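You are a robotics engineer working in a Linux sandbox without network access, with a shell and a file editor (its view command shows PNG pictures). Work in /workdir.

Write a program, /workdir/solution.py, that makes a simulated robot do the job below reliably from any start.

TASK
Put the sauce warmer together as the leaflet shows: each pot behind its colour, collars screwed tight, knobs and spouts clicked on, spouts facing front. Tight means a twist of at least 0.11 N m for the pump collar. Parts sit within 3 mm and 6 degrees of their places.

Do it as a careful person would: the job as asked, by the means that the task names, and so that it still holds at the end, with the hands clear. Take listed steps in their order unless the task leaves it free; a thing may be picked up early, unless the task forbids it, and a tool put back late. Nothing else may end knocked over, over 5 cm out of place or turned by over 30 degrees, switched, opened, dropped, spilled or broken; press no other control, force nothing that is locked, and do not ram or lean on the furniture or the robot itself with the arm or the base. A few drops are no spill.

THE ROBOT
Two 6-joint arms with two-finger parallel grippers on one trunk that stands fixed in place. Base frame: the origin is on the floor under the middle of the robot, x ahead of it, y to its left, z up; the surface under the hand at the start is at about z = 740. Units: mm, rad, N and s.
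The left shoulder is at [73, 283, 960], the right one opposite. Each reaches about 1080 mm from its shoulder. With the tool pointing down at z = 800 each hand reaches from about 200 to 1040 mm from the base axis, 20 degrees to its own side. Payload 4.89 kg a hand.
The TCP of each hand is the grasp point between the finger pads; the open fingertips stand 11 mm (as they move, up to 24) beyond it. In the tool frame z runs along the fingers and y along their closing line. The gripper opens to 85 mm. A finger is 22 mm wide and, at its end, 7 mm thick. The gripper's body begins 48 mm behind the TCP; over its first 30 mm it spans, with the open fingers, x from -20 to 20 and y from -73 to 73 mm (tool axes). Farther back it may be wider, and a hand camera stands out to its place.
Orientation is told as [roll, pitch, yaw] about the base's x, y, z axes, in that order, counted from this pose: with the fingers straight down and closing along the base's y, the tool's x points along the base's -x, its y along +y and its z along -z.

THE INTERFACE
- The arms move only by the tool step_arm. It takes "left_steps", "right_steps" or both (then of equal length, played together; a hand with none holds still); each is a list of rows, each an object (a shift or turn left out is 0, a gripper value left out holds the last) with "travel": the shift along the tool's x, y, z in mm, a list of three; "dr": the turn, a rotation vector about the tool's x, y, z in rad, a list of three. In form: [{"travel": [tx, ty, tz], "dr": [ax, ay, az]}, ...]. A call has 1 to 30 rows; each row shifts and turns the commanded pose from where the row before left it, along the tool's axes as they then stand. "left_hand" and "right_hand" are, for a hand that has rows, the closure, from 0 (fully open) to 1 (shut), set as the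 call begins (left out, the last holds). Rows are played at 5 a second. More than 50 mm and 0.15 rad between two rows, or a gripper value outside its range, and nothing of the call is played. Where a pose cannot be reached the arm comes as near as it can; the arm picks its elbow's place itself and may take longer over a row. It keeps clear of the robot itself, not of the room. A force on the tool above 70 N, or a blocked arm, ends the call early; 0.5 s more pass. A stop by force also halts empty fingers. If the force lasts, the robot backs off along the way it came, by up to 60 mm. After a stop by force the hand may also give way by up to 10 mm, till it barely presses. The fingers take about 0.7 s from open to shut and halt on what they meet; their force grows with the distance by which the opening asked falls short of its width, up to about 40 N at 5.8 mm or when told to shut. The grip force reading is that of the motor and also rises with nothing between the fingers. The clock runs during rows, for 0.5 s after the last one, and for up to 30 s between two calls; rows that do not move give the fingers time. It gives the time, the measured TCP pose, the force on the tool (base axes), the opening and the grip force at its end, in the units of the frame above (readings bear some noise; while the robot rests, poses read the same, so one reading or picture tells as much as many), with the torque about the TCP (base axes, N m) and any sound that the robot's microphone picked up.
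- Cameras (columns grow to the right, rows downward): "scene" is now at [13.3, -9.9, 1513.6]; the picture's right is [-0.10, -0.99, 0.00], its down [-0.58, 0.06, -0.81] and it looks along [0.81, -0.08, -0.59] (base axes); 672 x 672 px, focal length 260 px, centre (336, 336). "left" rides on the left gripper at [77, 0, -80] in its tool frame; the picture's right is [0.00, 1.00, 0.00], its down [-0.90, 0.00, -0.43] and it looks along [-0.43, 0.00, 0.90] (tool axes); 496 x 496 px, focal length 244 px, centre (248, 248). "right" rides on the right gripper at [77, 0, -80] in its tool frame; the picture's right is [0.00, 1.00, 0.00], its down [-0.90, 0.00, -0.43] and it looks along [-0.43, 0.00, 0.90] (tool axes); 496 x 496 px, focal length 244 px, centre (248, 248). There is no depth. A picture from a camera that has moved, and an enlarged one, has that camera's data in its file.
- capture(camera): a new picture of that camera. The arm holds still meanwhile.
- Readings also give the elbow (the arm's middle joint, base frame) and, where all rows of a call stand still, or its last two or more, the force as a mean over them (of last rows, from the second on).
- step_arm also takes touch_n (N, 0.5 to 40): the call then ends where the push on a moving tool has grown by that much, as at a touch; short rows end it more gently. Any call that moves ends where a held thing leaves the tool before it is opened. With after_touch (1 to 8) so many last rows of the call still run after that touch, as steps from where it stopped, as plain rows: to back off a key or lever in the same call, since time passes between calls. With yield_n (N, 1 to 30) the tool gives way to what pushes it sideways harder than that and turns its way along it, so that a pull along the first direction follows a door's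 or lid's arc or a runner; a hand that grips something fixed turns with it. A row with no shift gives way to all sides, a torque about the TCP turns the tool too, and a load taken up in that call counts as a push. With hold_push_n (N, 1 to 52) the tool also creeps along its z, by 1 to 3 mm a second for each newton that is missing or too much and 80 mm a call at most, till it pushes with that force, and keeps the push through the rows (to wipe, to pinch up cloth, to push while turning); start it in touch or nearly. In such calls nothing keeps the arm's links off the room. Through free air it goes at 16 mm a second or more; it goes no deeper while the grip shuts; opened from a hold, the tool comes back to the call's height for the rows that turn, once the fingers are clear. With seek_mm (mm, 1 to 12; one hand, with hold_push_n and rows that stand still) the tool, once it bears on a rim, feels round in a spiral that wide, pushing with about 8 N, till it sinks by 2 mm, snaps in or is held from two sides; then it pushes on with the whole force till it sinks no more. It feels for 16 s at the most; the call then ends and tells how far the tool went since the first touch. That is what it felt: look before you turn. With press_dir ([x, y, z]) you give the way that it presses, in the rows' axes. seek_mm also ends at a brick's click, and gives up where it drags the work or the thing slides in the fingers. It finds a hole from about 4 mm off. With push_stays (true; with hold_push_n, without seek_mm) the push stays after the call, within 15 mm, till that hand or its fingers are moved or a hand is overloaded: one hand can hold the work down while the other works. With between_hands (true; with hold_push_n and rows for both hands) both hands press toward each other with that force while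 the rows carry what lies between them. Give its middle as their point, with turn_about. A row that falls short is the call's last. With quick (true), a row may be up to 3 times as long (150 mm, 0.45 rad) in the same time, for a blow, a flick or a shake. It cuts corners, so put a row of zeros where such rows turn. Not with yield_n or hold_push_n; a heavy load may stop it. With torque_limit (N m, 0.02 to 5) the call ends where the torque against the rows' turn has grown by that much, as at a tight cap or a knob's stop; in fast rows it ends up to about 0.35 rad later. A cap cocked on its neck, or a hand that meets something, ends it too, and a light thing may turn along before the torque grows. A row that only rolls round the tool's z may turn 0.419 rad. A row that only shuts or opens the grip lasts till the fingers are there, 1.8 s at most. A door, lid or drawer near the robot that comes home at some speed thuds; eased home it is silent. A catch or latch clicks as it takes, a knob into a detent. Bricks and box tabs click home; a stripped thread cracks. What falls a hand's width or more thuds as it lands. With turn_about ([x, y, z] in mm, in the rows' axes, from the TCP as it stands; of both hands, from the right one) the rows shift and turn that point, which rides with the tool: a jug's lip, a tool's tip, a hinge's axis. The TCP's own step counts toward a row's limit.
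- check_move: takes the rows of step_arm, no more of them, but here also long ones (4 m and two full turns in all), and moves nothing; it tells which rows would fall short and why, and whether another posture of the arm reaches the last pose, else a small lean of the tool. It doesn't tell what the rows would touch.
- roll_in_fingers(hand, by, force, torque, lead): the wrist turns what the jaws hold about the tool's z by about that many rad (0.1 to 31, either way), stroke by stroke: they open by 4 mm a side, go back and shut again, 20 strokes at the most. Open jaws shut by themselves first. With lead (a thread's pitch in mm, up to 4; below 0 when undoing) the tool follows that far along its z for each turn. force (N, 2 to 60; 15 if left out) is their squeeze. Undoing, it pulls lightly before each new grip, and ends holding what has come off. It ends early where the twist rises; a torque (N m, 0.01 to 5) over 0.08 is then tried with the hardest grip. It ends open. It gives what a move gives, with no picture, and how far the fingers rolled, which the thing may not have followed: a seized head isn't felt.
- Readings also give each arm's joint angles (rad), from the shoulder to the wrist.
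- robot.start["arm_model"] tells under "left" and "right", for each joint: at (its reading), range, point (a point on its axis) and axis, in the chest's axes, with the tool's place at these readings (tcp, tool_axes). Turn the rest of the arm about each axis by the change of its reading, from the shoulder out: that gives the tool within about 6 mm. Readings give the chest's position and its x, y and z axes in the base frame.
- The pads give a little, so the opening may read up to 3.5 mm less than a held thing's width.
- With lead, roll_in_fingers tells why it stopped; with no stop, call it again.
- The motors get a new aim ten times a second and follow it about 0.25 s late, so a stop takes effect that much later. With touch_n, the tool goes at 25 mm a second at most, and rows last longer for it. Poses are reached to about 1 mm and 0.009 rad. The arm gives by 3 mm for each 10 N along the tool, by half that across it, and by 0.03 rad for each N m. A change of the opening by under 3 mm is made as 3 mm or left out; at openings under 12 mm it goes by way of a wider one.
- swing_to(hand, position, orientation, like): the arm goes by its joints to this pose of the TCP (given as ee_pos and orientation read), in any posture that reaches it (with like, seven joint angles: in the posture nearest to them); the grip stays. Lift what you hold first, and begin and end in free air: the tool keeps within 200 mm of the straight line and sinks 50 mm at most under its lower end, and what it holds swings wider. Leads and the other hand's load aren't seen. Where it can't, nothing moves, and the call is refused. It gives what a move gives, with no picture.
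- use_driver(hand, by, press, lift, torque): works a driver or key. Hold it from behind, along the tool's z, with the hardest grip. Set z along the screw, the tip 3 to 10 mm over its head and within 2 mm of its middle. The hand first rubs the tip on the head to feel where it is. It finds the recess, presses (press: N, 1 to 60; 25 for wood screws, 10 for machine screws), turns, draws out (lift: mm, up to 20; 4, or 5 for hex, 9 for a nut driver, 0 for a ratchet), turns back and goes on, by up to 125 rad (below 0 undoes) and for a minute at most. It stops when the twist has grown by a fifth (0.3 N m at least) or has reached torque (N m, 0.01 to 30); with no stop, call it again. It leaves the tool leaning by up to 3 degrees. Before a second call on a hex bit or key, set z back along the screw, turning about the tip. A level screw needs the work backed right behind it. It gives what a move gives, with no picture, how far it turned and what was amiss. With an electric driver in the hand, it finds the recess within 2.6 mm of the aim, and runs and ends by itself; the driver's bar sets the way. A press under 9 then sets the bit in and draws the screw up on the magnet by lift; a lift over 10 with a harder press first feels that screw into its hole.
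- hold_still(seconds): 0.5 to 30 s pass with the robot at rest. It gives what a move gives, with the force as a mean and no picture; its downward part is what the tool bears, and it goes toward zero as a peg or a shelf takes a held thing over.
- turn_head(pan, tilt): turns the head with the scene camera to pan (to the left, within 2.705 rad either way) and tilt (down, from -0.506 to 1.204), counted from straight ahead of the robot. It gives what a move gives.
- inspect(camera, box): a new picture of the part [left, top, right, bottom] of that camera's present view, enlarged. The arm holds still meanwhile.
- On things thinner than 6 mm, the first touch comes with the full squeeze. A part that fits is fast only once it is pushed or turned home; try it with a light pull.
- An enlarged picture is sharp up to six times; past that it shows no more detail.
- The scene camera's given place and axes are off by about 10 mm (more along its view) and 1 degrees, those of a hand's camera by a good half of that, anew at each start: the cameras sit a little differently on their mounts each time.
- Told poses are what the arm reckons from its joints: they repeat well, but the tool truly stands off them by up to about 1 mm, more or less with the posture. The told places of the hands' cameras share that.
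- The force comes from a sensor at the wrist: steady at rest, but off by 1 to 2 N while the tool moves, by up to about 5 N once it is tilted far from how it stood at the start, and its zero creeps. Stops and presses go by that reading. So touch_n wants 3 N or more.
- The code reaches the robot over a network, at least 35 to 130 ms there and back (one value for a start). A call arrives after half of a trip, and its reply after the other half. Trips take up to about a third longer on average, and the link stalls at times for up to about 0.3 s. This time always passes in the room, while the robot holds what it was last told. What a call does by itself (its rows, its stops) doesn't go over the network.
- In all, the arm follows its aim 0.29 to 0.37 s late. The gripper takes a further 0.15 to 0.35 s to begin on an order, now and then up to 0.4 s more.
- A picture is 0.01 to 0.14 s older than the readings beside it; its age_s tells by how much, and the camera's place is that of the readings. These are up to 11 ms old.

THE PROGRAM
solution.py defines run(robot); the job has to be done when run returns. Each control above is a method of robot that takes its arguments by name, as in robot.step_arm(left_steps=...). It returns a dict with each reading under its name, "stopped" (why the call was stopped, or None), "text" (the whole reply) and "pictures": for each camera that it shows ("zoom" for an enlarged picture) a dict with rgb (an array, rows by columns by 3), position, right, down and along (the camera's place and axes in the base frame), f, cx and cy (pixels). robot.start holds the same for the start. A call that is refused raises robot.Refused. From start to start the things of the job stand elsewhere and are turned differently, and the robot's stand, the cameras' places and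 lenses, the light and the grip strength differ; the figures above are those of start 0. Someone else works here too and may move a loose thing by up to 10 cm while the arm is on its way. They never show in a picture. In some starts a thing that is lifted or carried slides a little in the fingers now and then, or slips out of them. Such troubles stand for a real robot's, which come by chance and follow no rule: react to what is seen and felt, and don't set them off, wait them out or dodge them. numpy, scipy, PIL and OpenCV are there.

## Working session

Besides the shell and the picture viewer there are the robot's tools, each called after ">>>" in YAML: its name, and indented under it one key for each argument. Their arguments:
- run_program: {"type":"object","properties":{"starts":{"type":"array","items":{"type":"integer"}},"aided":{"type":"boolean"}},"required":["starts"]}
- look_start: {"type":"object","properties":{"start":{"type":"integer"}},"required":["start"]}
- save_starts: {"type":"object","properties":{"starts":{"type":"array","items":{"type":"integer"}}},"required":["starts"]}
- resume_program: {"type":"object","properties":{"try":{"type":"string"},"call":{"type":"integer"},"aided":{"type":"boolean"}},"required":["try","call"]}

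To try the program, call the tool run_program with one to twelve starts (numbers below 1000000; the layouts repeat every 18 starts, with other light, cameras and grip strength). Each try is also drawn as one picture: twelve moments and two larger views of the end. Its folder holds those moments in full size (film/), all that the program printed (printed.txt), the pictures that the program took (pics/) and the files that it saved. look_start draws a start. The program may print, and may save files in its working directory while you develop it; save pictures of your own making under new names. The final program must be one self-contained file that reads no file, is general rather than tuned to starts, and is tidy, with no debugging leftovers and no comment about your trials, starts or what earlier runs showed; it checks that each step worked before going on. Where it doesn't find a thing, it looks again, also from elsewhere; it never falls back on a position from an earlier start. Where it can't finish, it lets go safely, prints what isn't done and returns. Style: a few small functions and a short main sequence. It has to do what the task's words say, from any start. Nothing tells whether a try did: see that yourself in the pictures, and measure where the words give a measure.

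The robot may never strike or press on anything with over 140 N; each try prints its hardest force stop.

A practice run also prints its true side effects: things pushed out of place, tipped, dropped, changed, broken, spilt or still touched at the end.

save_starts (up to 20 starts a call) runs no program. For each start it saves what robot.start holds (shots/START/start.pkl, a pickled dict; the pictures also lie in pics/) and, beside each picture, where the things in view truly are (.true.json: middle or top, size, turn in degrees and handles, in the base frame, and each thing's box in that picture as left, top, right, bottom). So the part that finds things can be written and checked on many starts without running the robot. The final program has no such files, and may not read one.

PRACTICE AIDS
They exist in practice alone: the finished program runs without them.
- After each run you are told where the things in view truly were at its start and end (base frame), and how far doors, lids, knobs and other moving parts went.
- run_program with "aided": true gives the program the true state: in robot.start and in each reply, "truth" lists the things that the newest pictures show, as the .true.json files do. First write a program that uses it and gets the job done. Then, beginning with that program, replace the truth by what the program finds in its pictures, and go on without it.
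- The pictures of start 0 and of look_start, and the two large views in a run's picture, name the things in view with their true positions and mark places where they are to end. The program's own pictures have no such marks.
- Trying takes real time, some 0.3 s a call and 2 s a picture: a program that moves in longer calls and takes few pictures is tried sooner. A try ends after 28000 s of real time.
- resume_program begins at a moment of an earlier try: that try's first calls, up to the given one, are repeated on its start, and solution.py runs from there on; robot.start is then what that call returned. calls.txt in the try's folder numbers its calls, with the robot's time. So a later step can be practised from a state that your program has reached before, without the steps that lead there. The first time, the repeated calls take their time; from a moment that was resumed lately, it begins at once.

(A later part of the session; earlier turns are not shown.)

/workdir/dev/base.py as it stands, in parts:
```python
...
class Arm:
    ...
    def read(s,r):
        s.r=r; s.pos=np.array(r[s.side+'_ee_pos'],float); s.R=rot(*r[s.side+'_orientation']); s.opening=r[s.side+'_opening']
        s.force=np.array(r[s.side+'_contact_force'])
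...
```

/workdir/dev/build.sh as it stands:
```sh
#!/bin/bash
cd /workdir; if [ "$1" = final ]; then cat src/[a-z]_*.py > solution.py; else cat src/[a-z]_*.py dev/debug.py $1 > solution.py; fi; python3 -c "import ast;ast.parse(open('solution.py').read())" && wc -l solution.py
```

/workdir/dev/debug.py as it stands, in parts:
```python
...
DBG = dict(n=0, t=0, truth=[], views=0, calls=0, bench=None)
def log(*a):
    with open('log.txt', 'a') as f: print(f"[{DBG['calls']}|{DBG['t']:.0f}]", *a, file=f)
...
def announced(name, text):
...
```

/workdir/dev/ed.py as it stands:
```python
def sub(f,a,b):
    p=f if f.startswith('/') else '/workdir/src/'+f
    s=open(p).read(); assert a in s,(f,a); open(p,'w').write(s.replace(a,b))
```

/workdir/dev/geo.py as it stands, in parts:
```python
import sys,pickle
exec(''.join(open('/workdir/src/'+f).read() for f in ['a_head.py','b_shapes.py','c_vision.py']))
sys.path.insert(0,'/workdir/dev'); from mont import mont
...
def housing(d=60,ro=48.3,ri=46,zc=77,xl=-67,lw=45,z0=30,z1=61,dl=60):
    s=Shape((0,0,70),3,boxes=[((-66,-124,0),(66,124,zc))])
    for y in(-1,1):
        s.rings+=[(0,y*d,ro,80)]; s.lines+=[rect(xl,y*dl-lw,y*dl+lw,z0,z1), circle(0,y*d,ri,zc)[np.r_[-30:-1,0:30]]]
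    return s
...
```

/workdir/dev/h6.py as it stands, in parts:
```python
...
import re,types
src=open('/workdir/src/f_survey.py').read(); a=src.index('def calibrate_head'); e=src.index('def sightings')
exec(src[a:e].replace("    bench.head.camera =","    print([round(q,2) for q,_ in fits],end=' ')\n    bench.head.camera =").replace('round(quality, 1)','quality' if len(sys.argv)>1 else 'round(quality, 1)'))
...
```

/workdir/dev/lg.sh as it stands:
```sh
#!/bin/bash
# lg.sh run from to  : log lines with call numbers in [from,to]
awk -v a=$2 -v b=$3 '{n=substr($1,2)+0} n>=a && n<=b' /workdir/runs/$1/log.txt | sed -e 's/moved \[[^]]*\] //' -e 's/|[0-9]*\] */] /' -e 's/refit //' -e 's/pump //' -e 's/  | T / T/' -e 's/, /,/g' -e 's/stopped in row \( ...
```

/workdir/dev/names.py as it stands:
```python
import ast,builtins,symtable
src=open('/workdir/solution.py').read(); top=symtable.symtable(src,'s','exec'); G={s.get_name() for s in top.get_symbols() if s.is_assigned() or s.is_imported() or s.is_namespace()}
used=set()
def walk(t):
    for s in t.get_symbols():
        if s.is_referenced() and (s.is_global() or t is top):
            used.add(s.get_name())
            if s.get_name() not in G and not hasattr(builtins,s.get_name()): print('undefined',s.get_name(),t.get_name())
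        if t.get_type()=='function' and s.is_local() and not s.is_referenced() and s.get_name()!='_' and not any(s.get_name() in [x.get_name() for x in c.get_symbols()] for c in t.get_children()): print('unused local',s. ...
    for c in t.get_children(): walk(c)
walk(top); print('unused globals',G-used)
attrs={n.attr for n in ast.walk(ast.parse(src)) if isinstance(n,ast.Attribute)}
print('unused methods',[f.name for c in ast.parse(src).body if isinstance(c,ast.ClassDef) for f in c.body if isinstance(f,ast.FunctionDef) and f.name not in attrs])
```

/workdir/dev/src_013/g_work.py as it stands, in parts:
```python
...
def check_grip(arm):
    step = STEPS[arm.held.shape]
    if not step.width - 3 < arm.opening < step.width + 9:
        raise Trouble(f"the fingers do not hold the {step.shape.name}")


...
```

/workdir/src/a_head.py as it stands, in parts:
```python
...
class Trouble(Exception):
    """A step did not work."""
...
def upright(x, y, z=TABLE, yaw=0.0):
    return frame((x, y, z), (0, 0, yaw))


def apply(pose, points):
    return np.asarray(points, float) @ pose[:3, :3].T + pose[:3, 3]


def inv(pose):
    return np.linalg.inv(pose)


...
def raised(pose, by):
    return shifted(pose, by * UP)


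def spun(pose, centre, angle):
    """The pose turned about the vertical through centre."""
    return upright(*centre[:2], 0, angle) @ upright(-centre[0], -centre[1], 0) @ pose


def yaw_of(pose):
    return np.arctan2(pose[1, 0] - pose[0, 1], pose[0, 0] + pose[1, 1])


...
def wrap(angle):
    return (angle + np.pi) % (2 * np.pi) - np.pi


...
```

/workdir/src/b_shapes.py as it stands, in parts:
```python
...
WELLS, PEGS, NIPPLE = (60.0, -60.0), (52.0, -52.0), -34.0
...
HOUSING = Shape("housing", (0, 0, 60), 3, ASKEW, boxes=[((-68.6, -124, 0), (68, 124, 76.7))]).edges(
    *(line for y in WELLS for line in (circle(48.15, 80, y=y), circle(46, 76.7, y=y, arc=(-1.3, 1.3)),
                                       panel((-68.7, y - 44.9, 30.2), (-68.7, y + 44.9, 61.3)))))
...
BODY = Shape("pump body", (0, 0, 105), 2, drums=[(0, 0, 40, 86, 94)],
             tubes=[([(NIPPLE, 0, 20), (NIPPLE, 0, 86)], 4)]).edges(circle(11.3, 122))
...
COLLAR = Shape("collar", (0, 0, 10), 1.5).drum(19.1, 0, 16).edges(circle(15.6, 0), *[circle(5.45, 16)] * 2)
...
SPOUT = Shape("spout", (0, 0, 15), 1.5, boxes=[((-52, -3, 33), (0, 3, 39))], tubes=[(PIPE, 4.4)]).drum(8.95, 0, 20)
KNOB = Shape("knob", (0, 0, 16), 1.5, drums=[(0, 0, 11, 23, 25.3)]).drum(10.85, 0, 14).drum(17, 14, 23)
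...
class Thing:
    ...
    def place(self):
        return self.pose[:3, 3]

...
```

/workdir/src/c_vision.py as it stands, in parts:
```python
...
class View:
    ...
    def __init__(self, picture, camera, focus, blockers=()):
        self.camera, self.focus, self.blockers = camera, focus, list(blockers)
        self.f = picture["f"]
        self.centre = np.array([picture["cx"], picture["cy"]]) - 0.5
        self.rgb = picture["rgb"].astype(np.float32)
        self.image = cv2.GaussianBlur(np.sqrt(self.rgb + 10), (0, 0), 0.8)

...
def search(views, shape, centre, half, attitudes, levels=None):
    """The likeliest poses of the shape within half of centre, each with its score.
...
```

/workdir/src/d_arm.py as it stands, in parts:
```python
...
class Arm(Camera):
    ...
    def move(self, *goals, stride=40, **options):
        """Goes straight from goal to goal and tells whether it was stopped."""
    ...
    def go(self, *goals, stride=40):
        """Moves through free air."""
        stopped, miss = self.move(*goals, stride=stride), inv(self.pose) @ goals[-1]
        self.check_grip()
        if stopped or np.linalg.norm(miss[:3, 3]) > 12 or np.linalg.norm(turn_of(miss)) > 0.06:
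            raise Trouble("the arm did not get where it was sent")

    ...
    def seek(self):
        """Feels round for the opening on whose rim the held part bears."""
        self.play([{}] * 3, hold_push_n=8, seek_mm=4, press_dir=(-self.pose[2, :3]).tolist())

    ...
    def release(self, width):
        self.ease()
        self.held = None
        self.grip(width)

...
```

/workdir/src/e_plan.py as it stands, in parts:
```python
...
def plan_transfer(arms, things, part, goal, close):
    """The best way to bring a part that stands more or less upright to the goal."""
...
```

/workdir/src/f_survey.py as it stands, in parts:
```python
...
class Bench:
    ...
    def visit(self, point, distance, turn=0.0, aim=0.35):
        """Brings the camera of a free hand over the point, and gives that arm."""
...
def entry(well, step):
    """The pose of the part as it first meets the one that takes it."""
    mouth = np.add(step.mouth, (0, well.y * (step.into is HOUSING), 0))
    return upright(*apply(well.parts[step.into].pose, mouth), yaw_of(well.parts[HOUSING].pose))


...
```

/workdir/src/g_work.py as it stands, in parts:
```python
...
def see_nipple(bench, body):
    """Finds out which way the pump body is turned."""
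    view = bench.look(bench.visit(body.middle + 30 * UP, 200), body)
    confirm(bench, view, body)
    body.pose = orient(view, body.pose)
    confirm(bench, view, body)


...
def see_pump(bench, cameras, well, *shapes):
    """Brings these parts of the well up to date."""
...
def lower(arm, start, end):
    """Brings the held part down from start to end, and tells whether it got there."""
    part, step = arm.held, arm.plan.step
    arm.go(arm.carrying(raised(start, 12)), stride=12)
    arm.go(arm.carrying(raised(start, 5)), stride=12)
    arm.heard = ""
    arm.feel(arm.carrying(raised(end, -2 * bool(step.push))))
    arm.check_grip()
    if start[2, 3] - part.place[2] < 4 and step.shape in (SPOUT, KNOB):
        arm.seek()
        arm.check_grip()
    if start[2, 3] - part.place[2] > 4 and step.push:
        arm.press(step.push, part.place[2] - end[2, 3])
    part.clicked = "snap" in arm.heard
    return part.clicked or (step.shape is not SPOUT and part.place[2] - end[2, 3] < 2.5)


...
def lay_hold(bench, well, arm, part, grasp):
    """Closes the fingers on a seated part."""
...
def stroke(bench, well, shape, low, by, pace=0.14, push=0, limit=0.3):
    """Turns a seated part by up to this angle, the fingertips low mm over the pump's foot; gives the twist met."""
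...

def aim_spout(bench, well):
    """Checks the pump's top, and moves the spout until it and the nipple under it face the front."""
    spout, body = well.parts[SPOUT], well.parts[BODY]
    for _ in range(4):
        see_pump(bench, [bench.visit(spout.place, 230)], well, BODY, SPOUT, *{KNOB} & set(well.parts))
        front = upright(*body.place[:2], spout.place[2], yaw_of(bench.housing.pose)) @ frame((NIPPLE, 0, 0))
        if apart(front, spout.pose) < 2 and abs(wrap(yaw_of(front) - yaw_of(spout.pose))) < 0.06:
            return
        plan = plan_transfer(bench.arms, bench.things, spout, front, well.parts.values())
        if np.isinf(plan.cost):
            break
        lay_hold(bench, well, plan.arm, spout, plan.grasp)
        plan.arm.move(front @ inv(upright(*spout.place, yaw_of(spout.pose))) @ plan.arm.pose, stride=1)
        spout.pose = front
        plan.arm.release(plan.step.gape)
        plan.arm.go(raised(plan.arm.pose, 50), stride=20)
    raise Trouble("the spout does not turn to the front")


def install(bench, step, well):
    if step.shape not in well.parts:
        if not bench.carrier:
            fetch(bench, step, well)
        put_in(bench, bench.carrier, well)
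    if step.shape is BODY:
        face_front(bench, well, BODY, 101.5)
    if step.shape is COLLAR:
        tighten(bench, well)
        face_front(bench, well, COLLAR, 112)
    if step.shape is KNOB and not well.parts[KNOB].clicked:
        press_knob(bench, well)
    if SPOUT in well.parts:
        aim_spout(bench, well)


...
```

```bash
cd /workdir; cp -r src dev/src_030; cat > /tmp/e1.py <<'EOF'
exec(open('/workdir/dev/ed.py').read())
sub('c_vision.py', '''        self.rgb = picture["rgb"].astype(np.float32)
        self.image = cv2.GaussianBlur(np.sqrt(self.rgb + 10), (0, 0), 0.8)''', '''        self.rgb = picture["rgb"].astype(np.uint8)
        self.image = cv2.GaussianBlur(np.sqrt(self.rgb.astype(np.float32) + 10), (0, 0), 0.8)''')
sub('g_work.py', '''    if start[2, 3] - part.place[2] < 4 and step.shape in (SPOUT, KNOB):
        arm.seek()
        arm.check_grip()
''', '''    for ease_on in (partial(arm.press, 7, 4), arm.seek):
        if start[2, 3] - part.place[2] < 4 and step.shape in (SPOUT, KNOB):
            ease_on()
            arm.check_grip()
''')
s = open('/workdir/src/g_work.py').read()
a = s.index('def aim_spout'); b = s.index('def install')
s = s[:a] + '''def swivel(bench, well, by):
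    """Turns the spout on its nipple."""
    spout = well.parts[SPOUT]
    goal = upright(*spout.place, yaw_of(spout.pose) + by)
    plan = plan_transfer(bench.arms, bench.things, spout, goal, well.parts.values())
    if np.isinf(plan.cost):
        raise Trouble("there is no room to turn the spout")
    lay_hold(bench, well, plan.arm, spout, plan.grasp)
    plan.arm.move(spun(plan.arm.pose, spout.place, by), stride=1)
    spout.pose = spun(spout.pose, spout.place, by)
    plan.arm.release(plan.step.gape)
    plan.arm.go(raised(plan.arm.pose, 50), stride=20)


def aim_spout(bench, well):
    """Checks the pump's top, and turns first the pump and then its spout until both face the front."""
    spout, body = well.parts[SPOUT], well.parts[BODY]
    for _ in range(6):
        see_pump(bench, [bench.visit(spout.place, 230)], well, BODY, SPOUT, *{KNOB} & set(well.parts))
        body.pose = upright(*body.place, np.arctan2(*(body.place - spout.place)[1::-1]))
        pump_off, spout_off = (wrap(yaw_of(bench.housing.pose) - yaw_of(part.pose)) for part in (body, spout))
        if abs(pump_off) > 0.05:
            stroke(bench, well, COLLAR, 112, pump_off)
            spout.pose = spun(spout.pose, body.place, pump_off)
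        elif abs(spout_off) > 0.06:
            swivel(bench, well, spout_off)
        else:
            return
    raise Trouble("the spout does not turn to the front")


''' + s[b:]
open('/workdir/src/g_work.py', 'w').write(s)
EOF
python3 /tmp/e1.py; grep -n "\.rgb" src/*.py dev/debug.py; grep -h -A3 "> aim_spout" runs/030_start*/log.txt | grep "refit" | python3 -c "
import sys,re,numpy as np
L=[l for l in sys.stdin]
out=[]
for a,b in zip(L,L[1:]):
    if 'pump body' in a and 'spout' in b:
        pa=[float(x) for x in re.search(r'\(([-\d.]+),([-\d.]+),([-\d.]+) y([-\d.]+)',a).groups()]
        pb=[float(x) for x in re.search(r'\(([-\d.]+),([-\d.]+),([-\d.]+) y([-\d.]+)',b).groups()]
        y=np.degrees(np.arctan2(pa[1]-pb[1],pa[0]-pb[0])); out.append((round(y-pa[3],1),round(y-pb[3],1),round(np.hypot(pa[1]-pb[1],pa[0]-pb[0]),1)))
print(out)"
```

```text
src/c_vision.py:12:        self.rgb = picture["rgb"].astype(np.uint8)
src/c_vision.py:13:        self.image = cv2.GaussianBlur(np.sqrt(self.rgb.astype(np.float32) + 10), (0, 0), 0.8)
src/c_vision.py:27:        scale, last = self.f / z.clip(1), len(self.rgb) - 1
src/c_vision.py:35:        return ((pixels > margin) & (pixels < np.array(self.rgb.shape[1::-1]) - margin)).all(-1)
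src/c_vision.py:253:    return np.log(np.median(sample(view.rgb, view.project(points)[None])[0], 0) + 5)
dev/debug.py:34:    d = dict(tag=tag, shape=shape.name, guess=guess, pose=pose, views=[dict(png=cv2.imencode('.png', v.rgb.astype('u1'))[1], f=v.f, centre=v.centre, camera=v.camera, focus=v.focus,
[(np.float64(-1.6), np.float64(-0.5), np.float64(34.0)), (np.float64(-0.5), np.float64(0.3), np.float64(34.1)), (np.float64(-2.6), np.float64(-0.7), np.float64(34.1)), (np.float64(0.3), np.float64(0.3), np.float64(34.1)), (np.float64(-0.9), np.float64(-0.1), np.float64(34.4)), (np.float64(0.6), np.float64(0.3), np.float64(34.2)), (np.float64(-0.9), np.float64(-0.2), np.float64(34.3)), (np.float64(2.1), np.float64(0.3), np.float64(34.2)), (np.float64(-0.3), np.float64(0.0), np.float64(34.1)), (np.float64(-7.1), np.float64(-5.5), np.float64(34.0)), (np.float64(-7.2), np.float64(-5.5), np.float64(34.0)), (np.float64(-2.5), np.float64(0.1), np.float64(34.2)), (np.float64(-7.5), np.float64(-5.4), np.float64(34.1)), (np.float64(-1.9), np.float64(-0.2), np.float64(34.0)), (np.float64(-4.1), np.float64(-1.3), np.float64(34.3)), (np.float64(-3.2), np.float64(-0.0), np.float64(34.1)), (np.float64(-3.9), np.float64(-1.8), np.float64(34.2)), (np.float64(-1.8), np.float64(-0.2), np.float64(34.2)), (np.float64(-3.5), np.float64(-0.1), np.float64(34.2)), (np.float64(-0.2), np.float64(-0.4), np.float64(34.0)), (np.float64(-0.5), np.float64(-0.9), np.float64(34.1)), (np.float64(-1.0), np.float64(-2.4), np.float64(34.1)), (np.float64(-1.2), np.float64(-0.9), np.float64(34.2)), (np.float64(-1.9), np.float64(-2.3), np.float64(34.1)), (np.float64(1.1), np.float64(-0.1), np.float64(34.2)), (np.float64(-6.7), np.float64(-6.0), np.float64(34.2)), (np.float64(-5.6), np.float64(-6.0), np.float64(34.6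)), (np.float64(-7.0), np.float64(-6.1), np.float64(34.9)), (np.float64(-6.8), np.float64(-6.1), np.float64(34.7)), (np.float64(-6.9), np.float64(-6.1), np.float64(34.9)), (np.float64(-7.4), np.float64(-6.0), np.float64(34.9)), (np.float64(-6.6), np.float64(-6.0), np.float64(35.0)), (np.float64(3.8), np.float64(-0.2), np.float64(34.3)), (np.float64(-6.0), np.float64(-0.4), np.float64(35.2)), (np.float64(0.6), np.float64(0.3), np.float64(34.1)), (np.float64(-0.4), np.float64(0.2), np.float64(34.2)), (np.float64(0.6), np.float64(0.3), np.float64(34.2)), (np.float64(-1.1), np.float64(0.1), np.float64(34.2)), (np.float64(0.0), np.float64(2.7), np.float64(34.4)), (np.float64(-0.7), np.float64(-0.0), np.float64(34.5)), (np.float64(0.8), np.float64(2.6), np.float64(34.6)), (np.float64(-1.6), np.float64(0.2), np.float64(34.7)), (np.float64(-0.2), np.float64(0.8), np.float64(34.2)), (np.float64(1.2), np.float64(-0.2), np.float64(34.0)), (np.float64(-2.7), np.float64(0.9), np.float64(34.3)), (np.float64(1.4), np.float64(-0.6), np.float64(34.3)), (np.float64(-1.5), np.float64(-0.5), np.float64(34.1)), (np.float64(-0.5), np.float64(0.8), np.float64(34.0)), (np.float64(-2.3), np.float64(-0.3), np.float64(34.2)), (np.float64(-2.8), np.float64(0.9), np.float64(34.1))]
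```

```bash
cd /workdir; cat > dev/x_skew.py <<'EOF'
RNG = np.random.default_rng(); DBG['most'] = 12; DBG['tried'] = set(); DBG['cap'] = 3200
announced('swivel', lambda b, w, by: f'by {by:.2f}')
def once(*key):
    new = key not in DBG['tried']; DBG['tried'].add(key); return new
_inst = install
def install(bench, step, well):
    if step.shape is SPOUT and well.name == 'left' and once('pre'):
        log('  SKEW before'); stroke(bench, well, COLLAR, 112, RNG.choice([-0.13, 0.13])); see_nipple(bench, well.parts[BODY])
    _inst(bench, step, well)
_aim = aim_spout
def aim_spout(bench, well):
    if well.name == 'right' and KNOB not in well.parts and once('swivel'):
        log('  SKEW spout'); swivel(bench, well, RNG.choice([-0.15, 0.15]))
    if well.name == 'right' and KNOB in well.parts and once('after'):
        log('  SKEW after knob'); by = RNG.choice([-0.1, 0.1]); stroke(bench, well, COLLAR, 112, by); s = well.parts[SPOUT]
        s.pose = spun(s.pose, well.parts[BODY].place, by)
    _aim(bench, well)
EOF
dev/build.sh dev/x_skew.py; python3 dev/names.py
```

```text
1752 solution.py
unused local x solids
unused local y solids
unused local radius solids
unused local step sampled
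unused local self attitudes
unused local .0 genexpr
unused local scale cells
unused local last cells
unused local .0 genexpr
unused local ahead outline
unused local aside outline
unused local .0 genexpr
unused local view covered
unused local points covered
unused local across match_edges
unused local along match_edges
unused local .0 genexpr
unused local xy edge_evidence
unused local power edge_evidence
unused local disc edge_evidence
unused local .0 genexpr
unused local .0 genexpr
unused local shifts search
unused local pose search
unused local .0 genexpr
unused local .0 genexpr
unused local .0 genexpr
unused local .0 genexpr
unused local .0 genexpr
unused local .0 genexpr
unused local close __init__
unused local relief route
unused local bow route
unused local there plan_transfer
unused local here plan_transfer
unused local rise plan_transfer
unused local opened plan_transfer
unused local opening plan_transfer
unused local tilt plan_transfer
unused local side plan_transfer
unused local .0 genexpr
unused local room plan_rest
unused local hand plan_rest
unused local before plan_nudge
unused local hand plan_nudge
unused local tips plan_nudge
unused local room plan_stroke
unused local hand plan_stroke
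unused local pace plan_stroke
unused local .0 genexpr
unused local shape loose
unused local taken loose
unused local .0 genexpr
unused local shape gone
unused local part besides
unused local distance visit
unused local turn visit
unused local aim visit
unused local .0 genexpr
unused local .0 genexpr
unused local .0 genexpr
unused local .0 genexpr
unused local taken have_room
unused local least gather
unused local .0 genexpr
unused local .0 genexpr
unused local .0 genexpr
unused local .0 genexpr
unused local distance rests
unused local relief rests
unused local .0 genexpr
unused local .0 genexpr
unused local .0 genexpr
unused local well unlikeness
unused local .0 genexpr
unused local .0 genexpr
unused local .0 genexpr
unused local over press_knob
unused local .0 genexpr
unused local .0 genexpr
unused local guess outer
unused local views lambda
unused local a lambda
unused local views lambda
unused local a lambda
unused local a lambda
unused local k lambda
unused local r review
unused local b lambda
unused local b lambda
unused local w lambda
unused local a lambda
unused local g lambda
unused local b lambda
unused local w lambda
unused local low lambda
unused local a lambda
unused local .0 genexpr
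unused local r run
unused local b lambda
unused local w lambda
unused globals {'sys', 're'}
unused methods ['__getattr__']
```

>>> run_program:
  starts: [44,46,49,51]

```text
start 44: the program ran to its end; ended at 1543 s after 732 calls; force stops 0; side effects: none; picture: runs/031_start44/film.png
truly, at the start (base frame, mm): sauce warmer housing middle [814.0, 127.0, 780.0], turned -87.0 degrees; brown sauce pot middle [862.0, -122.0, 790.0], turned -92.0 degrees; pump body middle [920.0, 474.0, 801.0], turned -9.0 degrees; pump spring middle [925.0, 179.0, 775.0], turned 7.0 degrees; plunger middle [785.0, 354.0, 786.0], turned -98.0 degrees; orange sauce pot middle [891.0, 344.0, 790.0], turned -99.0 degrees; pump body middle [793.0, -277.0, 801.0], turned -179.0 degrees; pump spring middle [709.0, 0.0, 775.0], turned 72.0 degrees; plunger middle [698.0, -127.0, 786.0], turned -108.0 degrees; pump collar middle [661.0, 190.0, 748.0], turned -110.0 degrees; spout middle [766.0, 409.0, 785.0], turned -98.0 degrees; pump knob middle [718.0, 304.0, 753.0], turned 90.0 degrees; pump collar middle [694.0, 82.0, 748.0], turned -100.0 degrees; spout middle [658.0, -169.0, 785.0], turned -108.0 degrees; pump knob middle [630.0, 80.0, 753.0], turned 60.0 degrees; draining block middle [698.0, -127.0, 768.0], turned -108.0 degrees
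truly, at the end (base frame, mm): sauce warmer housing middle [814.0, 127.0, 780.0], turned -87.0 degrees; brown sauce pot middle [811.0, 188.0, 802.0], turned -74.0 degrees; pump body middle [812.0, 189.0, 819.0], turned -85.0 degrees; pump spring middle [818.0, 65.0, 797.0], turned 25.0 degrees; plunger middle [818.0, 65.0, 874.0], turned -118.0 degrees; orange sauce pot middle [818.0, 66.0, 802.0], turned -122.0 degrees; pump body middle [818.0, 65.0, 819.0], turned -88.0 degrees; pump spring middle [812.0, 190.0, 797.0], turned 71.0 degrees; plunger middle [811.0, 189.0, 874.0], turned -86.0 degrees; pump collar middle [818.0, 65.0, 876.0], turned -108.0 degrees; spout middle [759.0, 62.0, 878.0], turned -85.0 degrees; pump knob middle [811.0, 189.0, 918.0], turned 93.0 degrees; pump collar middle [812.0, 189.0, 876.0], turned -109.0 degrees; spout middle [753.0, 185.0, 878.0], turned -88.0 degrees; pump knob middle [818.0, 65.0, 918.0], turned 64.0 degrees
Trouble with the right spring: the spring is not where it was.
Trouble with the right spout: the spout does not turn to the front.

start 46: the program ran to its end; ended at 2088 s after 1089 calls; force stops 0; side effects: none; picture: runs/031_start46/film.png
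truly, at the start (base frame, mm): sauce warmer housing middle [875.0, 20.0, 780.0], turned -92.0 degrees; brown sauce pot middle [907.0, -197.0, 790.0], turned -93.0 degrees; pump body middle [889.0, 481.0, 801.0], turned -76.0 degrees; pump spring middle [1053.0, 303.0, 775.0], turned -63.0 degrees; plunger middle [794.0, 326.0, 786.0], turned -80.0 degrees; orange sauce pot middle [907.0, 276.0, 790.0], turned -87.0 degrees; pump body middle [977.0, -421.0, 801.0], turned 4.0 degrees; pump spring middle [954.0, -295.0, 775.0], turned 34.0 degrees; plunger middle [777.0, -234.0, 786.0], turned -75.0 degrees; pump collar middle [720.0, 83.0, 748.0], turned -68.0 degrees; spout middle [759.0, 372.0, 785.0], turned -80.0 degrees; pump knob middle [686.0, 214.0, 753.0], turned 2.0 degrees; pump collar middle [736.0, -16.0, 748.0], turned -122.0 degrees; spout middle [765.0, -291.0, 785.0], turned -75.0 degrees; pump knob middle [676.0, -85.0, 753.0], turned -98.0 degrees; draining block middle [777.0, -234.0, 768.0], turned -75.0 degrees
truly, at the end (base frame, mm): sauce warmer housing middle [875.0, 20.0, 780.0], turned -92.0 degrees; brown sauce pot middle [878.0, 79.0, 802.0], turned -125.0 degrees; pump body middle [879.0, 79.0, 819.0], turned -92.0 degrees; pump spring middle [879.0, 79.0, 797.0], turned -57.0 degrees; plunger middle [879.0, 79.0, 874.0], turned -78.0 degrees; orange sauce pot middle [874.0, -39.0, 802.0], turned -101.0 degrees; pump body middle [874.0, -38.0, 819.0], turned -94.0 degrees; plunger middle [874.0, -38.0, 874.0], turned -53.0 degrees; pump collar middle [879.0, 79.0, 876.0], turned -57.0 degrees; spout middle [820.0, 79.0, 878.0], turned -89.0 degrees; pump knob middle [879.0, 79.0, 918.0], turned -2.0 degrees; pump collar middle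 [874.0, -38.0, 876.0], turned -126.0 degrees; spout middle [814.0, -34.0, 878.0], turned -94.0 degrees; pump knob middle [874.0, -38.0, 918.0], turned -103.0 degrees
Trouble with the left spout: the fingers do not hold the spout.
Trouble with the left spout: the spout does not turn to the front.
Trouble with the left spout: the spout does not turn to the front.
Trouble with the left spout: the spout does not turn to the front.
Trouble with the left spout: the spout does not turn to the front.
Trouble with the left spout: the spout does not turn to the front.
Trouble with the right spout: the spout does not turn to the front.

start 49: the program ran to its end; ended at 1213 s after 619 calls; force stops 0; side effects: none; picture: runs/031_start49/film.png
truly, at the start (base frame, mm): sauce warmer housing middle [853.0, -24.0, 780.0], turned -73.0 degrees; brown sauce pot middle [880.0, -243.0, 790.0], turned -98.0 degrees; pump body middle [963.0, 364.0, 801.0], turned 14.0 degrees; pump spring middle [817.0, 366.0, 775.0], turned 132.0 degrees; plunger middle [714.0, 262.0, 786.0], turned -77.0 degrees; orange sauce pot middle [863.0, 208.0, 790.0], turned 10.0 degrees; pump body middle [893.0, -404.0, 801.0], turned 124.0 degrees; pump spring middle [626.0, -182.0, 775.0], turned -164.0 degrees; plunger middle [766.0, -307.0, 786.0], turned -96.0 degrees; pump collar middle [642.0, 0.0, 748.0], turned -104.0 degrees; spout middle [677.0, 306.0, 785.0], turned -77.0 degrees; pump knob middle [639.0, 139.0, 753.0], turned -72.0 degrees; pump collar middle [667.0, -61.0, 748.0], turned 172.0 degrees; spout middle [735.0, -355.0, 785.0], turned -96.0 degrees; pump knob middle [678.0, -198.0, 753.0], turned -56.0 degrees; draining block middle [714.0, 262.0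, 768.0], turned -77.0 degrees
truly, at the end (base frame, mm): sauce warmer housing middle [853.0, -24.0, 780.0], turned -73.0 degrees; brown sauce pot middle [836.0, 33.0, 802.0], turned -114.0 degrees; pump body middle [837.0, 32.0, 819.0], turned -76.0 degrees; pump spring middle [837.0, 33.0, 797.0], turned 116.0 degrees; plunger middle [837.0, 32.0, 874.0], turned -90.0 degrees; orange sauce pot middle [871.0, -80.0, 802.0], turned -12.0 degrees; pump body middle [871.0, -79.0, 819.0], turned -73.0 degrees; plunger middle [871.0, -78.0, 874.0], turned -74.0 degrees; pump collar middle [871.0, -79.0, 876.0], turned -116.0 degrees; spout middle [780.0, 16.0, 878.0], turned -73.0 degrees; pump knob middle [871.0, -78.0, 918.0], turned -102.0 degrees; pump collar middle [837.0, 32.0, 876.0], turned -173.0 degrees; spout middle [814.0, -95.0, 878.0], turned -75.0 degrees; pump knob middle [837.0, 32.0, 918.0], turned -38.0 degrees

start 51: the program ran to its end; ended at 1784 s after 1002 calls; force stops 0; side effects: none; picture: runs/031_start51/film.png
truly, at the start (base frame, mm): sauce warmer housing middle [894.0, 176.0, 780.0], turned -103.0 degrees; brown sauce pot middle [952.0, -42.0, 790.0], turned -97.0 degrees; pump body middle [958.0, 596.0, 801.0], turned 149.0 degrees; pump spring middle [674.0, 66.0, 775.0], turned -125.0 degrees; plunger middle [829.0, 421.0, 786.0], turned -97.0 degrees; orange sauce pot middle [935.0, 408.0, 790.0], turned -82.0 degrees; pump body middle [883.0, -247.0, 801.0], turned -41.0 degrees; pump spring middle [774.0, -188.0, 775.0], turned -130.0 degrees; plunger middle [842.0, -68.0, 786.0], turned -94.0 degrees; pump collar middle [745.0, 266.0, 748.0], turned 58.0 degrees; spout middle [810.0, 476.0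, 785.0], turned -97.0 degrees; pump knob middle [663.0, 374.0, 753.0], turned -98.0 degrees; pump collar middle [701.0, 192.0, 748.0], turned 171.0 degrees; spout middle [813.0, -117.0, 785.0], turned -94.0 degrees; pump knob middle [767.0, 2.0, 753.0], turned -11.0 degrees; draining block middle [842.0, -68.0, 768.0], turned -94.0 degrees
truly, at the end (base frame, mm): sauce warmer housing middle [894.0, 176.0, 780.0], turned -103.0 degrees; brown sauce pot middle [908.0, 236.0, 802.0], turned -31.0 degrees; pump body middle [908.0, 237.0, 819.0], turned -98.0 degrees; plunger middle [908.0, 237.0, 874.0], turned -97.0 degrees; orange sauce pot middle [882.0, 116.0, 802.0], turned -110.0 degrees; pump body middle [882.0, 115.0, 819.0], turned -102.0 degrees; pump collar middle [882.0, 115.0, 876.0], turned 48.0 degrees; spout middle [810.0, 476.0, 785.0], turned -97.0 degrees; pump knob middle [663.0, 374.0, 753.0], turned -98.0 degrees; pump collar middle [908.0, 237.0, 876.0], turned 179.0 degrees; spout middle [850.0, 248.0, 878.0], turned -103.0 degrees; pump knob middle [767.0, 2.0, 753.0], turned -11.0 degrees
Trouble with the left spout: the spout does not turn to the front.
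Trouble with the left spout: the spout does not turn to the front.
Trouble with the left spout: the spout does not turn to the front.
Trouble with the left spout: the spout does not turn to the front.
Trouble with the left spout: the spout does not turn to the front.
Trouble with the left spout: the spout does not turn to the front.
Trouble with the left spout: the spout does not turn to the front.
Trouble with the left spout: the spout does not turn to the front.
Not done: the left spout and all that follows.
```

```bash
cd /workdir; n=$(grep -m1 "SKEW before" runs/031_start51/log.txt | cut -d'|' -f1 | tr -d '['); dev/lg.sh 031_start51 $n $((n+95)) 190 | grep -v TRUTH | grep -v "hand=\|touch=4\|lay_hold"
```

```text
[419] body 120 (882.3,114.6,757.8 y-12.0 l0.3) q0.95 
[419] orient (882.3,114.6,757.8 y-12.0 l0.3) turned 0 support 41 of 46
[419] body 121 (882.3,114.5,757.8 y-12.0 l0.3) q0.95 
[419] SKEW before
[419] > stroke collar by 0.13 
[421] . l 9 [906.2,234.3,938.5] F [0.8,1.0,-0.7] M 0.0 w 54.5 
[422] body 122 (909.3,233.8,757.9 y-13.7 l0.2) q0.96 
[422] collar 123 (908.7,233.7,868.3 y3.0 l0.0) q0.88 
[425] . l 1 torque=0.3 [905.9,233.7,893.5] F [1.1,0.3,-0.8] M -0.05 w 38.9 
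[427] . l 4 [905.8,234.0,943.7] F [1.1,0.9,-0.8] M -0.03 w 54.1 
[427] > see_nipple 
[428] . l 6 [897.8,234.2,965.6] F [1.4,1.1,-0.9] M -0.06 w 54.1 
[429] body 124 (909.0,233.1,757.9 y-6.4 l0.2) q0.94 
[429] orient (909.0,233.1,757.9 y-6.4 l0.2) turned 0 support 41 of 46
[429] body 125 (909.0,233.1,757.9 y-6.4 l0.2) q0.94 
[429] > install spout left
[429] > pick_up left cost 0.8 tilt 0.38 world 0.38 w9 at [-0.  0. 29.] yaw -0.07 spin 0.0 (838.8,-120.2,764.0 y-4.3 l0.0)
[431] . l 16 [829.4,-120.0,904.4] F [1.5,1.2,-0.3] M -0.07 w 28.1 
[432] spout 126 (838.1,-120.0,764.0 y-4.1 l0.0) q0.86 
[433] . l 4 [829.1,-119.5,843.7] F [2.0,1.1,-0.3] M -0.05 w 28.1 
[434] spout 127 (838.2,-119.8,764.0 y-4.3 l0.0) q0.84 
[435] . l 2 [829.4,-118.8,843.1] F [1.7,0.9,-0.6] M -0.05 w 28.1 
[438] . l 4 [829.3,-120.0,844.7] F [1.8,0.9,-0.6] M -0.06 w 8.9 
[439] . l 19 [869.5,257.3,958.6] F [1.9,0.9,-0.6] M -0.06 w 8.9 
[440] see_held spout 128 (877.4,255.4,908.5 y-12.7 l1.0) q0.88 
[441] body 129 (908.7,233.0,757.7 y-6.4 l0.1) q0.91 
[442] . l 4 [867.2,238.6,933.0] F [2.0,0.7,-0.6] M -0.06 w 8.9 
[443] . l 2 [866.1,240.1,926.7] F [1.9,0.6,-0.6] M -0.06 w 8.9 
[445] . l 17 touch=32 [866.1,240.0,902.1] F [0.4,0.7,3.0] M -0.05 w 8.9 heard: snap; row17 TOUCH
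[447] . l 5 [865.9,240.1,961.1] F [2.3,0.8,-0.7] M -0.11 w 28.1 
[448] spout 130 (874.7,237.2,857.0 y-12.4 l0.0) q0.89 
[448] > aim_spout 
[449] . l 7 [874.3,235.6,993.7] F [0.7,0.7,-1.2] M -0.01 w 28.1 
[450] body 131 (909.1,233.3,757.8 y-5.3 l0.2) q0.85 
[450] spout 132 (875.0,237.3,857.0 y-12.5 l0.0) q0.90 
[450] > stroke collar by -0.10 
[452] . l 7 [906.0,234.6,938.5] F [1.2,0.7,-0.7] M -0.01 w 54.1 
[453] body 133 (908.7,233.2,757.9 y-5.7 l0.1) q0.94 
[453] collar 134 (908.6,233.2,868.1 y3.4 l0.0) q0.92 
[456] . l 1 torque=0.3 [905.8,233.8,892.9] F [0.5,0.7,-0.5] M 0.06 w 38.0 
[458] . l 4 [906.4,234.1,942.7] F [0.9,0.8,-1.2] M -0.04 w 54.5 
[459] . l 6 [874.5,238.8,993.7] F [0.7,0.8,-1.2] M -0.01 w 54.5 
[460] body 135 (909.1,232.4,757.9 y-11.4 l0.2) q0.84 
[460] spout 136 (875.6,239.7,857.1 y-18.1 l0.1) q0.86 
[460] > swivel by 0.10
[462] . l 7 [875.6,239.0,950.9] F [0.3,0.6,-0.9] M 0.0 w 28.4 
[463] body 137 (908.5,232.4,758.0 y-12.6 l0.1) q0.91 
[463] spout 138 (875.2,239.7,857.2 y-18.1 l0.0) q0.88 
[466] . l 2 [875.0,240.0,905.9] F [0.1,-0.3,1.9] M -0.1 w 8.9 
[468] . l 4 [874.8,240.0,954.9] F [0.4,0.7,-1.4] M -0.02 w 28.1 
[469] . l 6 [874.5,238.5,994.6] F [0.6,0.8,-1.1] M -0.02 w 28.1 
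[470] body 139 (909.2,235.1,758.0 y-13.3 l0.1) q0.82 
[470] spout 140 (875.1,239.2,857.3 y-12.8 l0.0) q0.88 
[470] > stroke collar by -0.10 
[472] . l 7 [905.3,233.8,938.3] F [1.0,0.8,-0.6] M -0.01 w 54.1 
[473] body 141 (908.5,234.8,757.9 y-6.7 l0.1) q0.90 
[473] collar 142 (908.4,234.8,868.0 y3.8 l0.0) q0.88 
[476] . l 1 torque=0.3 [906.3,235.7,893.4] F [1.0,0.5,-0.4] M 0.05 w 38.0 
[478] . l 4 [905.9,235.7,942.9] F [1.1,1.0,-1.0] M -0.03 w 54.5 
[479] . l 6 [874.3,240.2,994.2] F [0.8,0.9,-1.0] M 0.0 w 54.5 
[480] body 143 (909.0,234.5,758.0 y-12.6 l0.2) q0.83 
[480] spout 144 (875.4,241.8,857.3 y-18.0 l0.1) q0.87 
[480] > swivel by 0.10
[482] . l 7 [875.8,241.7,950.6] F [0.6,0.9,-0.8] M -0.01 w 28.4 
[483] body 145 (908.6,234.4,757.8 y-12.2 l0.0) q0.89 
[483] spout 146 (875.2,241.6,857.4 y-18.0 l0.1) q0.88 
[486] . l 2 [874.9,241.2,905.9] F [-1.0,-0.8,-1.4] M -0.12 w 8.9 
[488] . l 4 [875.1,241.4,956.0] F [0.6,0.9,-1.5] M -0.02 w 28.1 
[489] . l 6 [874.2,240.1,993.9] F [0.8,0.6,-1.2] M -0.02 w 28.1 
[490] body 147 (908.8,235.4,757.9 y-12.6 l0.1) q0.82 
[490] spout 148 (874.7,240.0,857.4 y-13.5 l0.1) q0.90 
[490] > stroke collar by -0.08 
[492] . l 7 [905.9,234.9,938.2] F [1.2,0.8,-0.6] M -0.01 w 54.1 
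[493] body 149 (908.5,235.6,757.8 y-7.3 l0.1) q0.89 
[493] collar 150 (908.4,235.5,867.9 y4.4 l0.0) q0.83 
[496] . l 1 torque=0.3 [905.6,237.1,893.9] F [0.6,1.4,-0.7] M 0.01 w 38.0 
[498] . l 4 [905.6,237.0,943.4] F [1.4,1.0,-1.1] M -0.04 w 54.5 
[499] . l 6 [874.4,240.7,994.9] F [0.8,0.6,-1.1] M -0.01 w 54.5 
[500] body 151 (908.5,235.2,757.9 y-13.1 l0.2) q0.82 
[500] spout 152 (874.9,242.5,857.5 y-18.1 l0.1) q0.88 
[500] > swivel by 0.10
[502] . l 7 [874.4,242.7,950.8] F [0.9,0.8,-1.0] M 0.0 w 28.4 
[503] body 153 (908.2,235.6,758.0 y-12.1 l0.1) q0.89 
[503] spout 154 (874.6,242.8,857.6 y-18.1 l0.1) q0.89 
[506] . l 2 [875.1,241.7,905.3] F [1.2,-1.4,-1.0] M -0.14 w 9.2 
[508] . l 4 [874.9,242.6,955.3] F [0.6,0.8,-1.3] M -0.03 w 28.1 
[508] !!! TROUBLE the spout does not turn to the front
[508] > back_off 
[510] . l 5 [874.9,242.5,995.7] F [0.8,0.8,-1.2] M -0.01 w 43.9 
[511] . l 22 [378.3,598.0,1052.6] F [1.2,0.9,-0.8] M 0.0 w 43.9 
[512] > review 
[513] housing 155 (893.8,175.4,740.3 y-12.6 l0.0) q0.97 
[514] draining block 156 (842.4,-68.3,740.1 y-4.2 l0.0) q0.81 
```

```bash
cd /workdir; cat > /tmp/rel.py <<'EOF'
import sys,re,numpy as np
for run in sys.argv[1:]:
    print('==',run); L=[l for l in open(f'/workdir/runs/{run}/log.txt') if 'TRUTH' not in l]
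    k=[i for i,l in enumerate(L) if 'SKEW before' in l][0]; last=None
    h=[l for l in L if 'refit housing' in l][-1]; print(h[:80])
    for a,b in zip(L[k:],L[k+1:]):
        if re.search('SKEW|> swivel|> stroke|TROUBLE|> install|seek=|touch=7|touch=32',a): print(a.strip()[:150])
        if 'refit pump body' in a and 'refit spout' in b and 'lay_hold' not in ''.join(L[L.index(a)-3:L.index(a)]):
            pa,pb=([float(x) for x in re.search(r'\(([-\d.]+),([-\d.]+),([-\d.]+) y([-\d.]+)',l).groups()] for l in (a,b))
            y=np.degrees(np.arctan2(pa[1]-pb[1],pa[0]-pb[0])); print(f'      body {pa[:2]} nipple dir {y:.1f} spout {pb[3]} rel {pb[3]-y:.1f}')
EOF
python3 /tmp/rel.py 031_start49 031_start44; python3 /tmp/rel.py 031_start46 | awk 'NR<32 || NR>100' | head -90
```

```text
== 031_start49
[74|136]   refit housing 30 (853.3,-23.6,739.7 y17.4 l0.0) moved [ 0.17 -0.1  -0
[415|845]   SKEW before
[415|845] > stroke collar by -0.13
[426|870] > install spout left
[442|897]    . l 18 touch=32 [804.0, 27.8, 904.7] F [-4.2, 1.1, 3.5] M -0.01 w 8.8 heard: snap; stopped in row 17 (left hand): TOUCH
      body [837.7, 33.6] nipple dir 10.1 spout 17.4 rel 7.3
[448|903] > stroke collar by 0.13
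      body [837.5, 33.8] nipple dir 17.2 spout 24.5 rel 7.3
[458|919] > swivel by -0.12
      body [837.7, 33.9] nipple dir 16.8 spout 24.4 rel 7.6
      body [837.4, 33.1] nipple dir 13.5 spout 17.7 rel 4.2
[470|952] > stroke collar by 0.07
      body [837.1, 32.9] nipple dir 17.3 spout 21.5 rel 4.2
[480|967] > swivel by -0.07
      body [837.1, 33.0] nipple dir 16.9 spout 21.3 rel 4.4
      body [837.1, 32.3] nipple dir 14.9 spout 17.7 rel 2.8
[492|1000] > install spout right
[509|1032]    . r 17 touch=32 [839.8, -92.5, 904.3] F [-3.6, 0.4, 3.2] M -0.02 w 8.8 heard: snap; stopped in row 17 (right hand): TOUCH
[513|1036]   SKEW spout
[513|1036] > swivel by -0.15
      body [872.5, -82.8] nipple dir 15.2 spout 9.3 rel -5.9
[523|1051] > swivel by 0.14
      body [870.9, -78.6] nipple dir 22.4 spout 16.4 rel -6.0
[533|1066] > stroke collar by -0.09
      body [870.7, -78.7] nipple dir 17.3 spout 11.2 rel -6.1
[543|1081] > swivel by 0.11
      body [870.7, -78.7] nipple dir 18.4 spout 16.6 rel -1.8
[553|1096] > install knob left
      body [836.5, 32.4] nipple dir 14.8 spout 17.6 rel 2.8
[576|1138] > install knob right
[597|1177]   SKEW after knob
[597|1177] > stroke collar by -0.10
      body [871.2, -79.0] nipple dir 12.5 spout 10.9 rel -1.6
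[607|1193] > stroke collar by 0.08
      body [871.2, -78.5] nipple dir 17.0 spout 15.3 rel -1.7
== 031_start44
[629|1365]   refit housing 197 (814.6,127.6,739.8 y3.2 l0.1) moved [-0.09 -0.02 
[461|1080]   SKEW before
[461|1080] > stroke collar by 0.13
[471|1097] > install spout left
[487|1123]    . l 7 touch=7 [779.1, 181.0, 909.5] F [0.5, 1.1, 1.1] M 0.01 w 8.6
[488|1127]    . l 19 touch=32 [779.3, 180.8, 903.8] F [0.3, 0.8, 3.1] M 0.01 w 8.6 heard: snap; stopped in row 18 (left hand): TOUCH
      body [813.1, 187.1] nipple dir 10.3 spout 3.3 rel -7.0
[494|1134] > stroke collar by -0.12
      body [813.0, 187.6] nipple dir 3.5 spout -3.9 rel -7.4
[504|1150] > swivel by 0.12
      body [812.4, 189.5] nipple dir 8.6 spout 1.1 rel -7.5
[514|1166] > stroke collar by -0.09
      body [812.4, 188.9] nipple dir 3.3 spout -4.0 rel -7.3
[524|1181] > swivel by 0.13
      body [812.0, 189.3] nipple dir 4.0 spout 2.0 rel -2.0
[534|1196] > install spout right
[550|1223]    . l 17 touch=32 [785.8, 65.9, 903.6] F [-0.4, 1.3, 4.8] M 0.01 w 8.6 heard: snap; stopped in row 17 (left hand): TOUCH
[554|1227]   SKEW spout
[554|1227] > swivel by 0.15
      body [818.4, 68.3] nipple dir 4.0 spout 3.9 rel -0.1
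      body [818.4, 69.1] nipple dir 7.1 spout 11.0 rel 3.9
[566|1262] > stroke collar by -0.07
      body [818.8, 69.4] nipple dir 3.5 spout 7.4 rel 3.9
[576|1278] > swivel by -0.07
      body [818.6, 67.3] nipple dir -0.3 spout 3.4 rel 3.7
[586|1294] > stroke collar by 0.06
      body [818.8, 67.5] nipple dir 3.0 spout 7.0 rel 4.0
[596|1310] > swivel by -0.07
      body [819.1, 65.5] nipple dir -0.3 spout 3.5 rel 3.8
[606|1327] > stroke collar by 0.06
      body [818.9, 65.5] nipple dir 3.4 spout 7.4 rel 4.0
[616|1342] > swivel by -0.07
[624|1356] !!! TROUBLE the spout does not turn to the front
[633|1365] > install spout right
      body [818.8, 64.8] nipple dir 0.3 spout 4.3 rel 4.0
[635|1372] > stroke collar by 0.05
      body [819.0, 64.8] nipple dir 2.7 spout 6.8 rel 4.1
[645|1388] > swivel by -0.06
      body [818.8, 64.7] nipple dir 1.3 spout 5.3 rel 4.0
[655|1404] > install knob left
      body [812.4, 189.0] nipple dir 4.2 spout 2.1 rel -2.1
[677|1439] > install knob right
[697|1471]   SKEW after knob
[697|1471] > stroke collar by -0.10
      body [818.6, 65.0] nipple dir -3.9 spout 0.1 rel 4.0
[708|1488] > stroke collar by 0.13
      body [818.7, 64.9] nipple dir 3.2 spout 7.1 rel 3.9
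[718|1503] > swivel by -0.07
      body [818.4, 65.7] nipple dir 3.7 spout 7.4 rel 3.7
      body [818.8, 65.0] nipple dir 0.7 spout 4.5 rel 3.8
== 031_start46
[1006|1934]   refit housing 347 (875.1,20.0,739.7 y-2.5 l0.3) moved [ 0.04  0.04
[461|982]   SKEW before
[461|982] > stroke collar by -0.13
[472|1008] > install spout left
[481|1023] !!! TROUBLE the fingers do not hold the spout
[505|1045] > install spout left
[546|1179]    . l 16 touch=32 [841.0, 86.1, 903.7] F [-1.9, -0.6, 3.0] M 0.0 w 9.2 heard: snap; stopped in row 16 (left hand): TOUCH
      body [876.2, 81.3] nipple dir -8.2 spout -3.0 rel 5.2
[552|1190] > stroke collar by 0.10
      body [876.5, 82.2] nipple dir -2.4 spout 2.7 rel 5.1
[562|1207] > swivel by -0.09
      body [876.1, 80.5] nipple dir -7.8 spout -2.8 rel 5.0
[572|1224] > stroke collar by 0.10
      body [876.8, 81.8] nipple dir -2.4 spout 2.8 rel 5.2
[582|1240] > swivel by -0.09
      body [876.5, 79.8] nipple dir -7.4 spout -2.4 rel 5.0
[592|1257] > stroke collar by 0.09
      body [877.0, 81.2] nipple dir -2.0 spout 3.0 rel 5.0
[602|1272] > swivel by -0.09
[610|1287] !!! TROUBLE the spout does not turn to the front
[620|1296] > install spout left
      body [877.2, 79.2] nipple dir -7.9 spout -2.7 rel 5.2
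[622|1303] > stroke collar by 0.10
      body [877.8, 81.0] nipple dir -2.0 spout 3.1 rel 5.1
[632|1319] > swivel by -0.09
      body [877.3, 78.9] nipple dir -7.7 spout -2.6 rel 5.1
[642|1336] > stroke collar by 0.09
      body [877.9, 80.0] nipple dir -2.7 spout 2.6 rel 5.3
[652|1352] > swivel by -0.09
      body [877.2, 78.1] nipple dir -7.9 spout -2.8 rel 5.1
[1012|1941] > install knob left
      body [877.6, 79.1] nipple dir -2.7 spout 0.9 rel 3.6
[1035|1983] > install knob right
[1056|2024]   SKEW after knob
[1056|2024] > stroke collar by 0.10
      body [873.3, -37.9] nipple dir 5.0 spout 1.3 rel -3.7
[1066|2040] > stroke collar by -0.13
      body [872.9, -37.7] nipple dir -2.4 spout -6.3 rel -3.9
[1076|2056] > swivel by 0.07
      body [872.6, -37.6] nipple dir -3.4 spout -6.8 rel -3.4
      body [872.8, -38.0] nipple dir -4.3 spout -5.4 rel -1.1
```

```bash
cd /workdir; cat > /tmp/e2.py <<'EOF'
exec(open('/workdir/dev/ed.py').read())
s = open('/workdir/src/g_work.py').read()
a = s.index('def aim_spout'); b = s.index('def install')
s = s[:a] + '''def aim_spout(bench, well):
    """Checks the pump's top, and turns the pump until its spout points straight to the front."""
    spout, body = well.parts[SPOUT], well.parts[BODY]
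    for _ in range(6):
        see_pump(bench, [bench.visit(spout.place, 230)], well, BODY, SPOUT, *{KNOB} & set(well.parts))
        body.pose = upright(*body.place, np.arctan2(*(body.place - spout.place)[1::-1]))
        kink = wrap(yaw_of(body.pose) - yaw_of(spout.pose))
        pump_y, pipe_y = apply(inv(bench.housing.pose), [body.place, apply(spout.pose, (-26, 0, 0))])[:, 1]
        off = (pipe_y - (pump_y + well.y) / 2) / (26 - NIPPLE)
        if abs(kink) > 0.085:
            swivel(bench, well, kink + 0.07 * np.sign(kink))    # the pot's play is taken up first
        elif abs(off) > 0.03:
            stroke(bench, well, COLLAR, 112, off)
            spout.pose = spun(spout.pose, body.place, off)
        else:
            return
    raise Trouble("the spout does not turn to the front")


''' + s[b:]
open('/workdir/src/g_work.py', 'w').write(s)
sub('f_survey.py', '''    return upright(*apply(well.parts[step.into].pose, mouth), yaw_of(well.parts[HOUSING].pose))''',
'''    guide = well.parts[BODY if step.shape is SPOUT else HOUSING]
    return upright(*apply(well.parts[step.into].pose, mouth), yaw_of(guide.pose))''')
EOF
python3 /tmp/e2.py; sed -i 's/RNG.choice(\[-0.15, 0.15\])/RNG.choice([-0.22, 0.22])/' dev/x_skew.py; dev/build.sh dev/x_skew.py; python3 dev/names.py | grep -v "^unused local"
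# how good is the body's yaw at line-up, against the nipple direction found once the spout is on?
python3 - <<'EOF'
import re,glob,numpy as np
P=lambda l:[float(x) for x in re.search(r'\(([-\d.]+),([-\d.]+),([-\d.]+) y([-\d.]+)',l).groups()]
out=[]
for f in sorted(glob.glob('/workdir/runs/03[01]_*/log.txt')):
    L=[l for l in open(f) if 'TRUTH' not in l]
    for i,l in enumerate(L):
        if 'see_held spout' in l and 'refit pump body' in L[i+1]:
            seg=L[i+2:i+16]
            if any('seek=' in x or 'TROUBLE' in x for x in seg): continue
            k=[j for j,x in enumerate(seg[:-1]) if 'refit pump body' in x and 'refit spout' in seg[j+1]]
            if k:
                pa,pb=P(seg[k[0]]),P(seg[k[0]+1]); out.append(round(float(P(L[i+1])[3]-np.degrees(np.arctan2(pa[1]-pb[1],pa[0]-pb[0]))),1))
print(out)
EOF
(for i in $(seq 1 200); do echo $(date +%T) $(free -m | awk '/Mem/{print $3}') $(ps -eo rss,cmd --sort=-rss | awk 'NR==2{print $1/1000}'); sleep 30; done > /workdir/dev/mem.txt 2>&1 &)
```

```text
1755 solution.py
unused globals {'re', 'sys'}
unused methods ['__getattr__']
[0.5, 0.0, 0.6, 0.2, 0.1, 0.8, 0.3, 0.3, 0.2, -0.0, -0.4, 0.3, 0.3, -0.0, -0.2, 0.5, 0.3, 0.6, -0.1, 0.3]
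```

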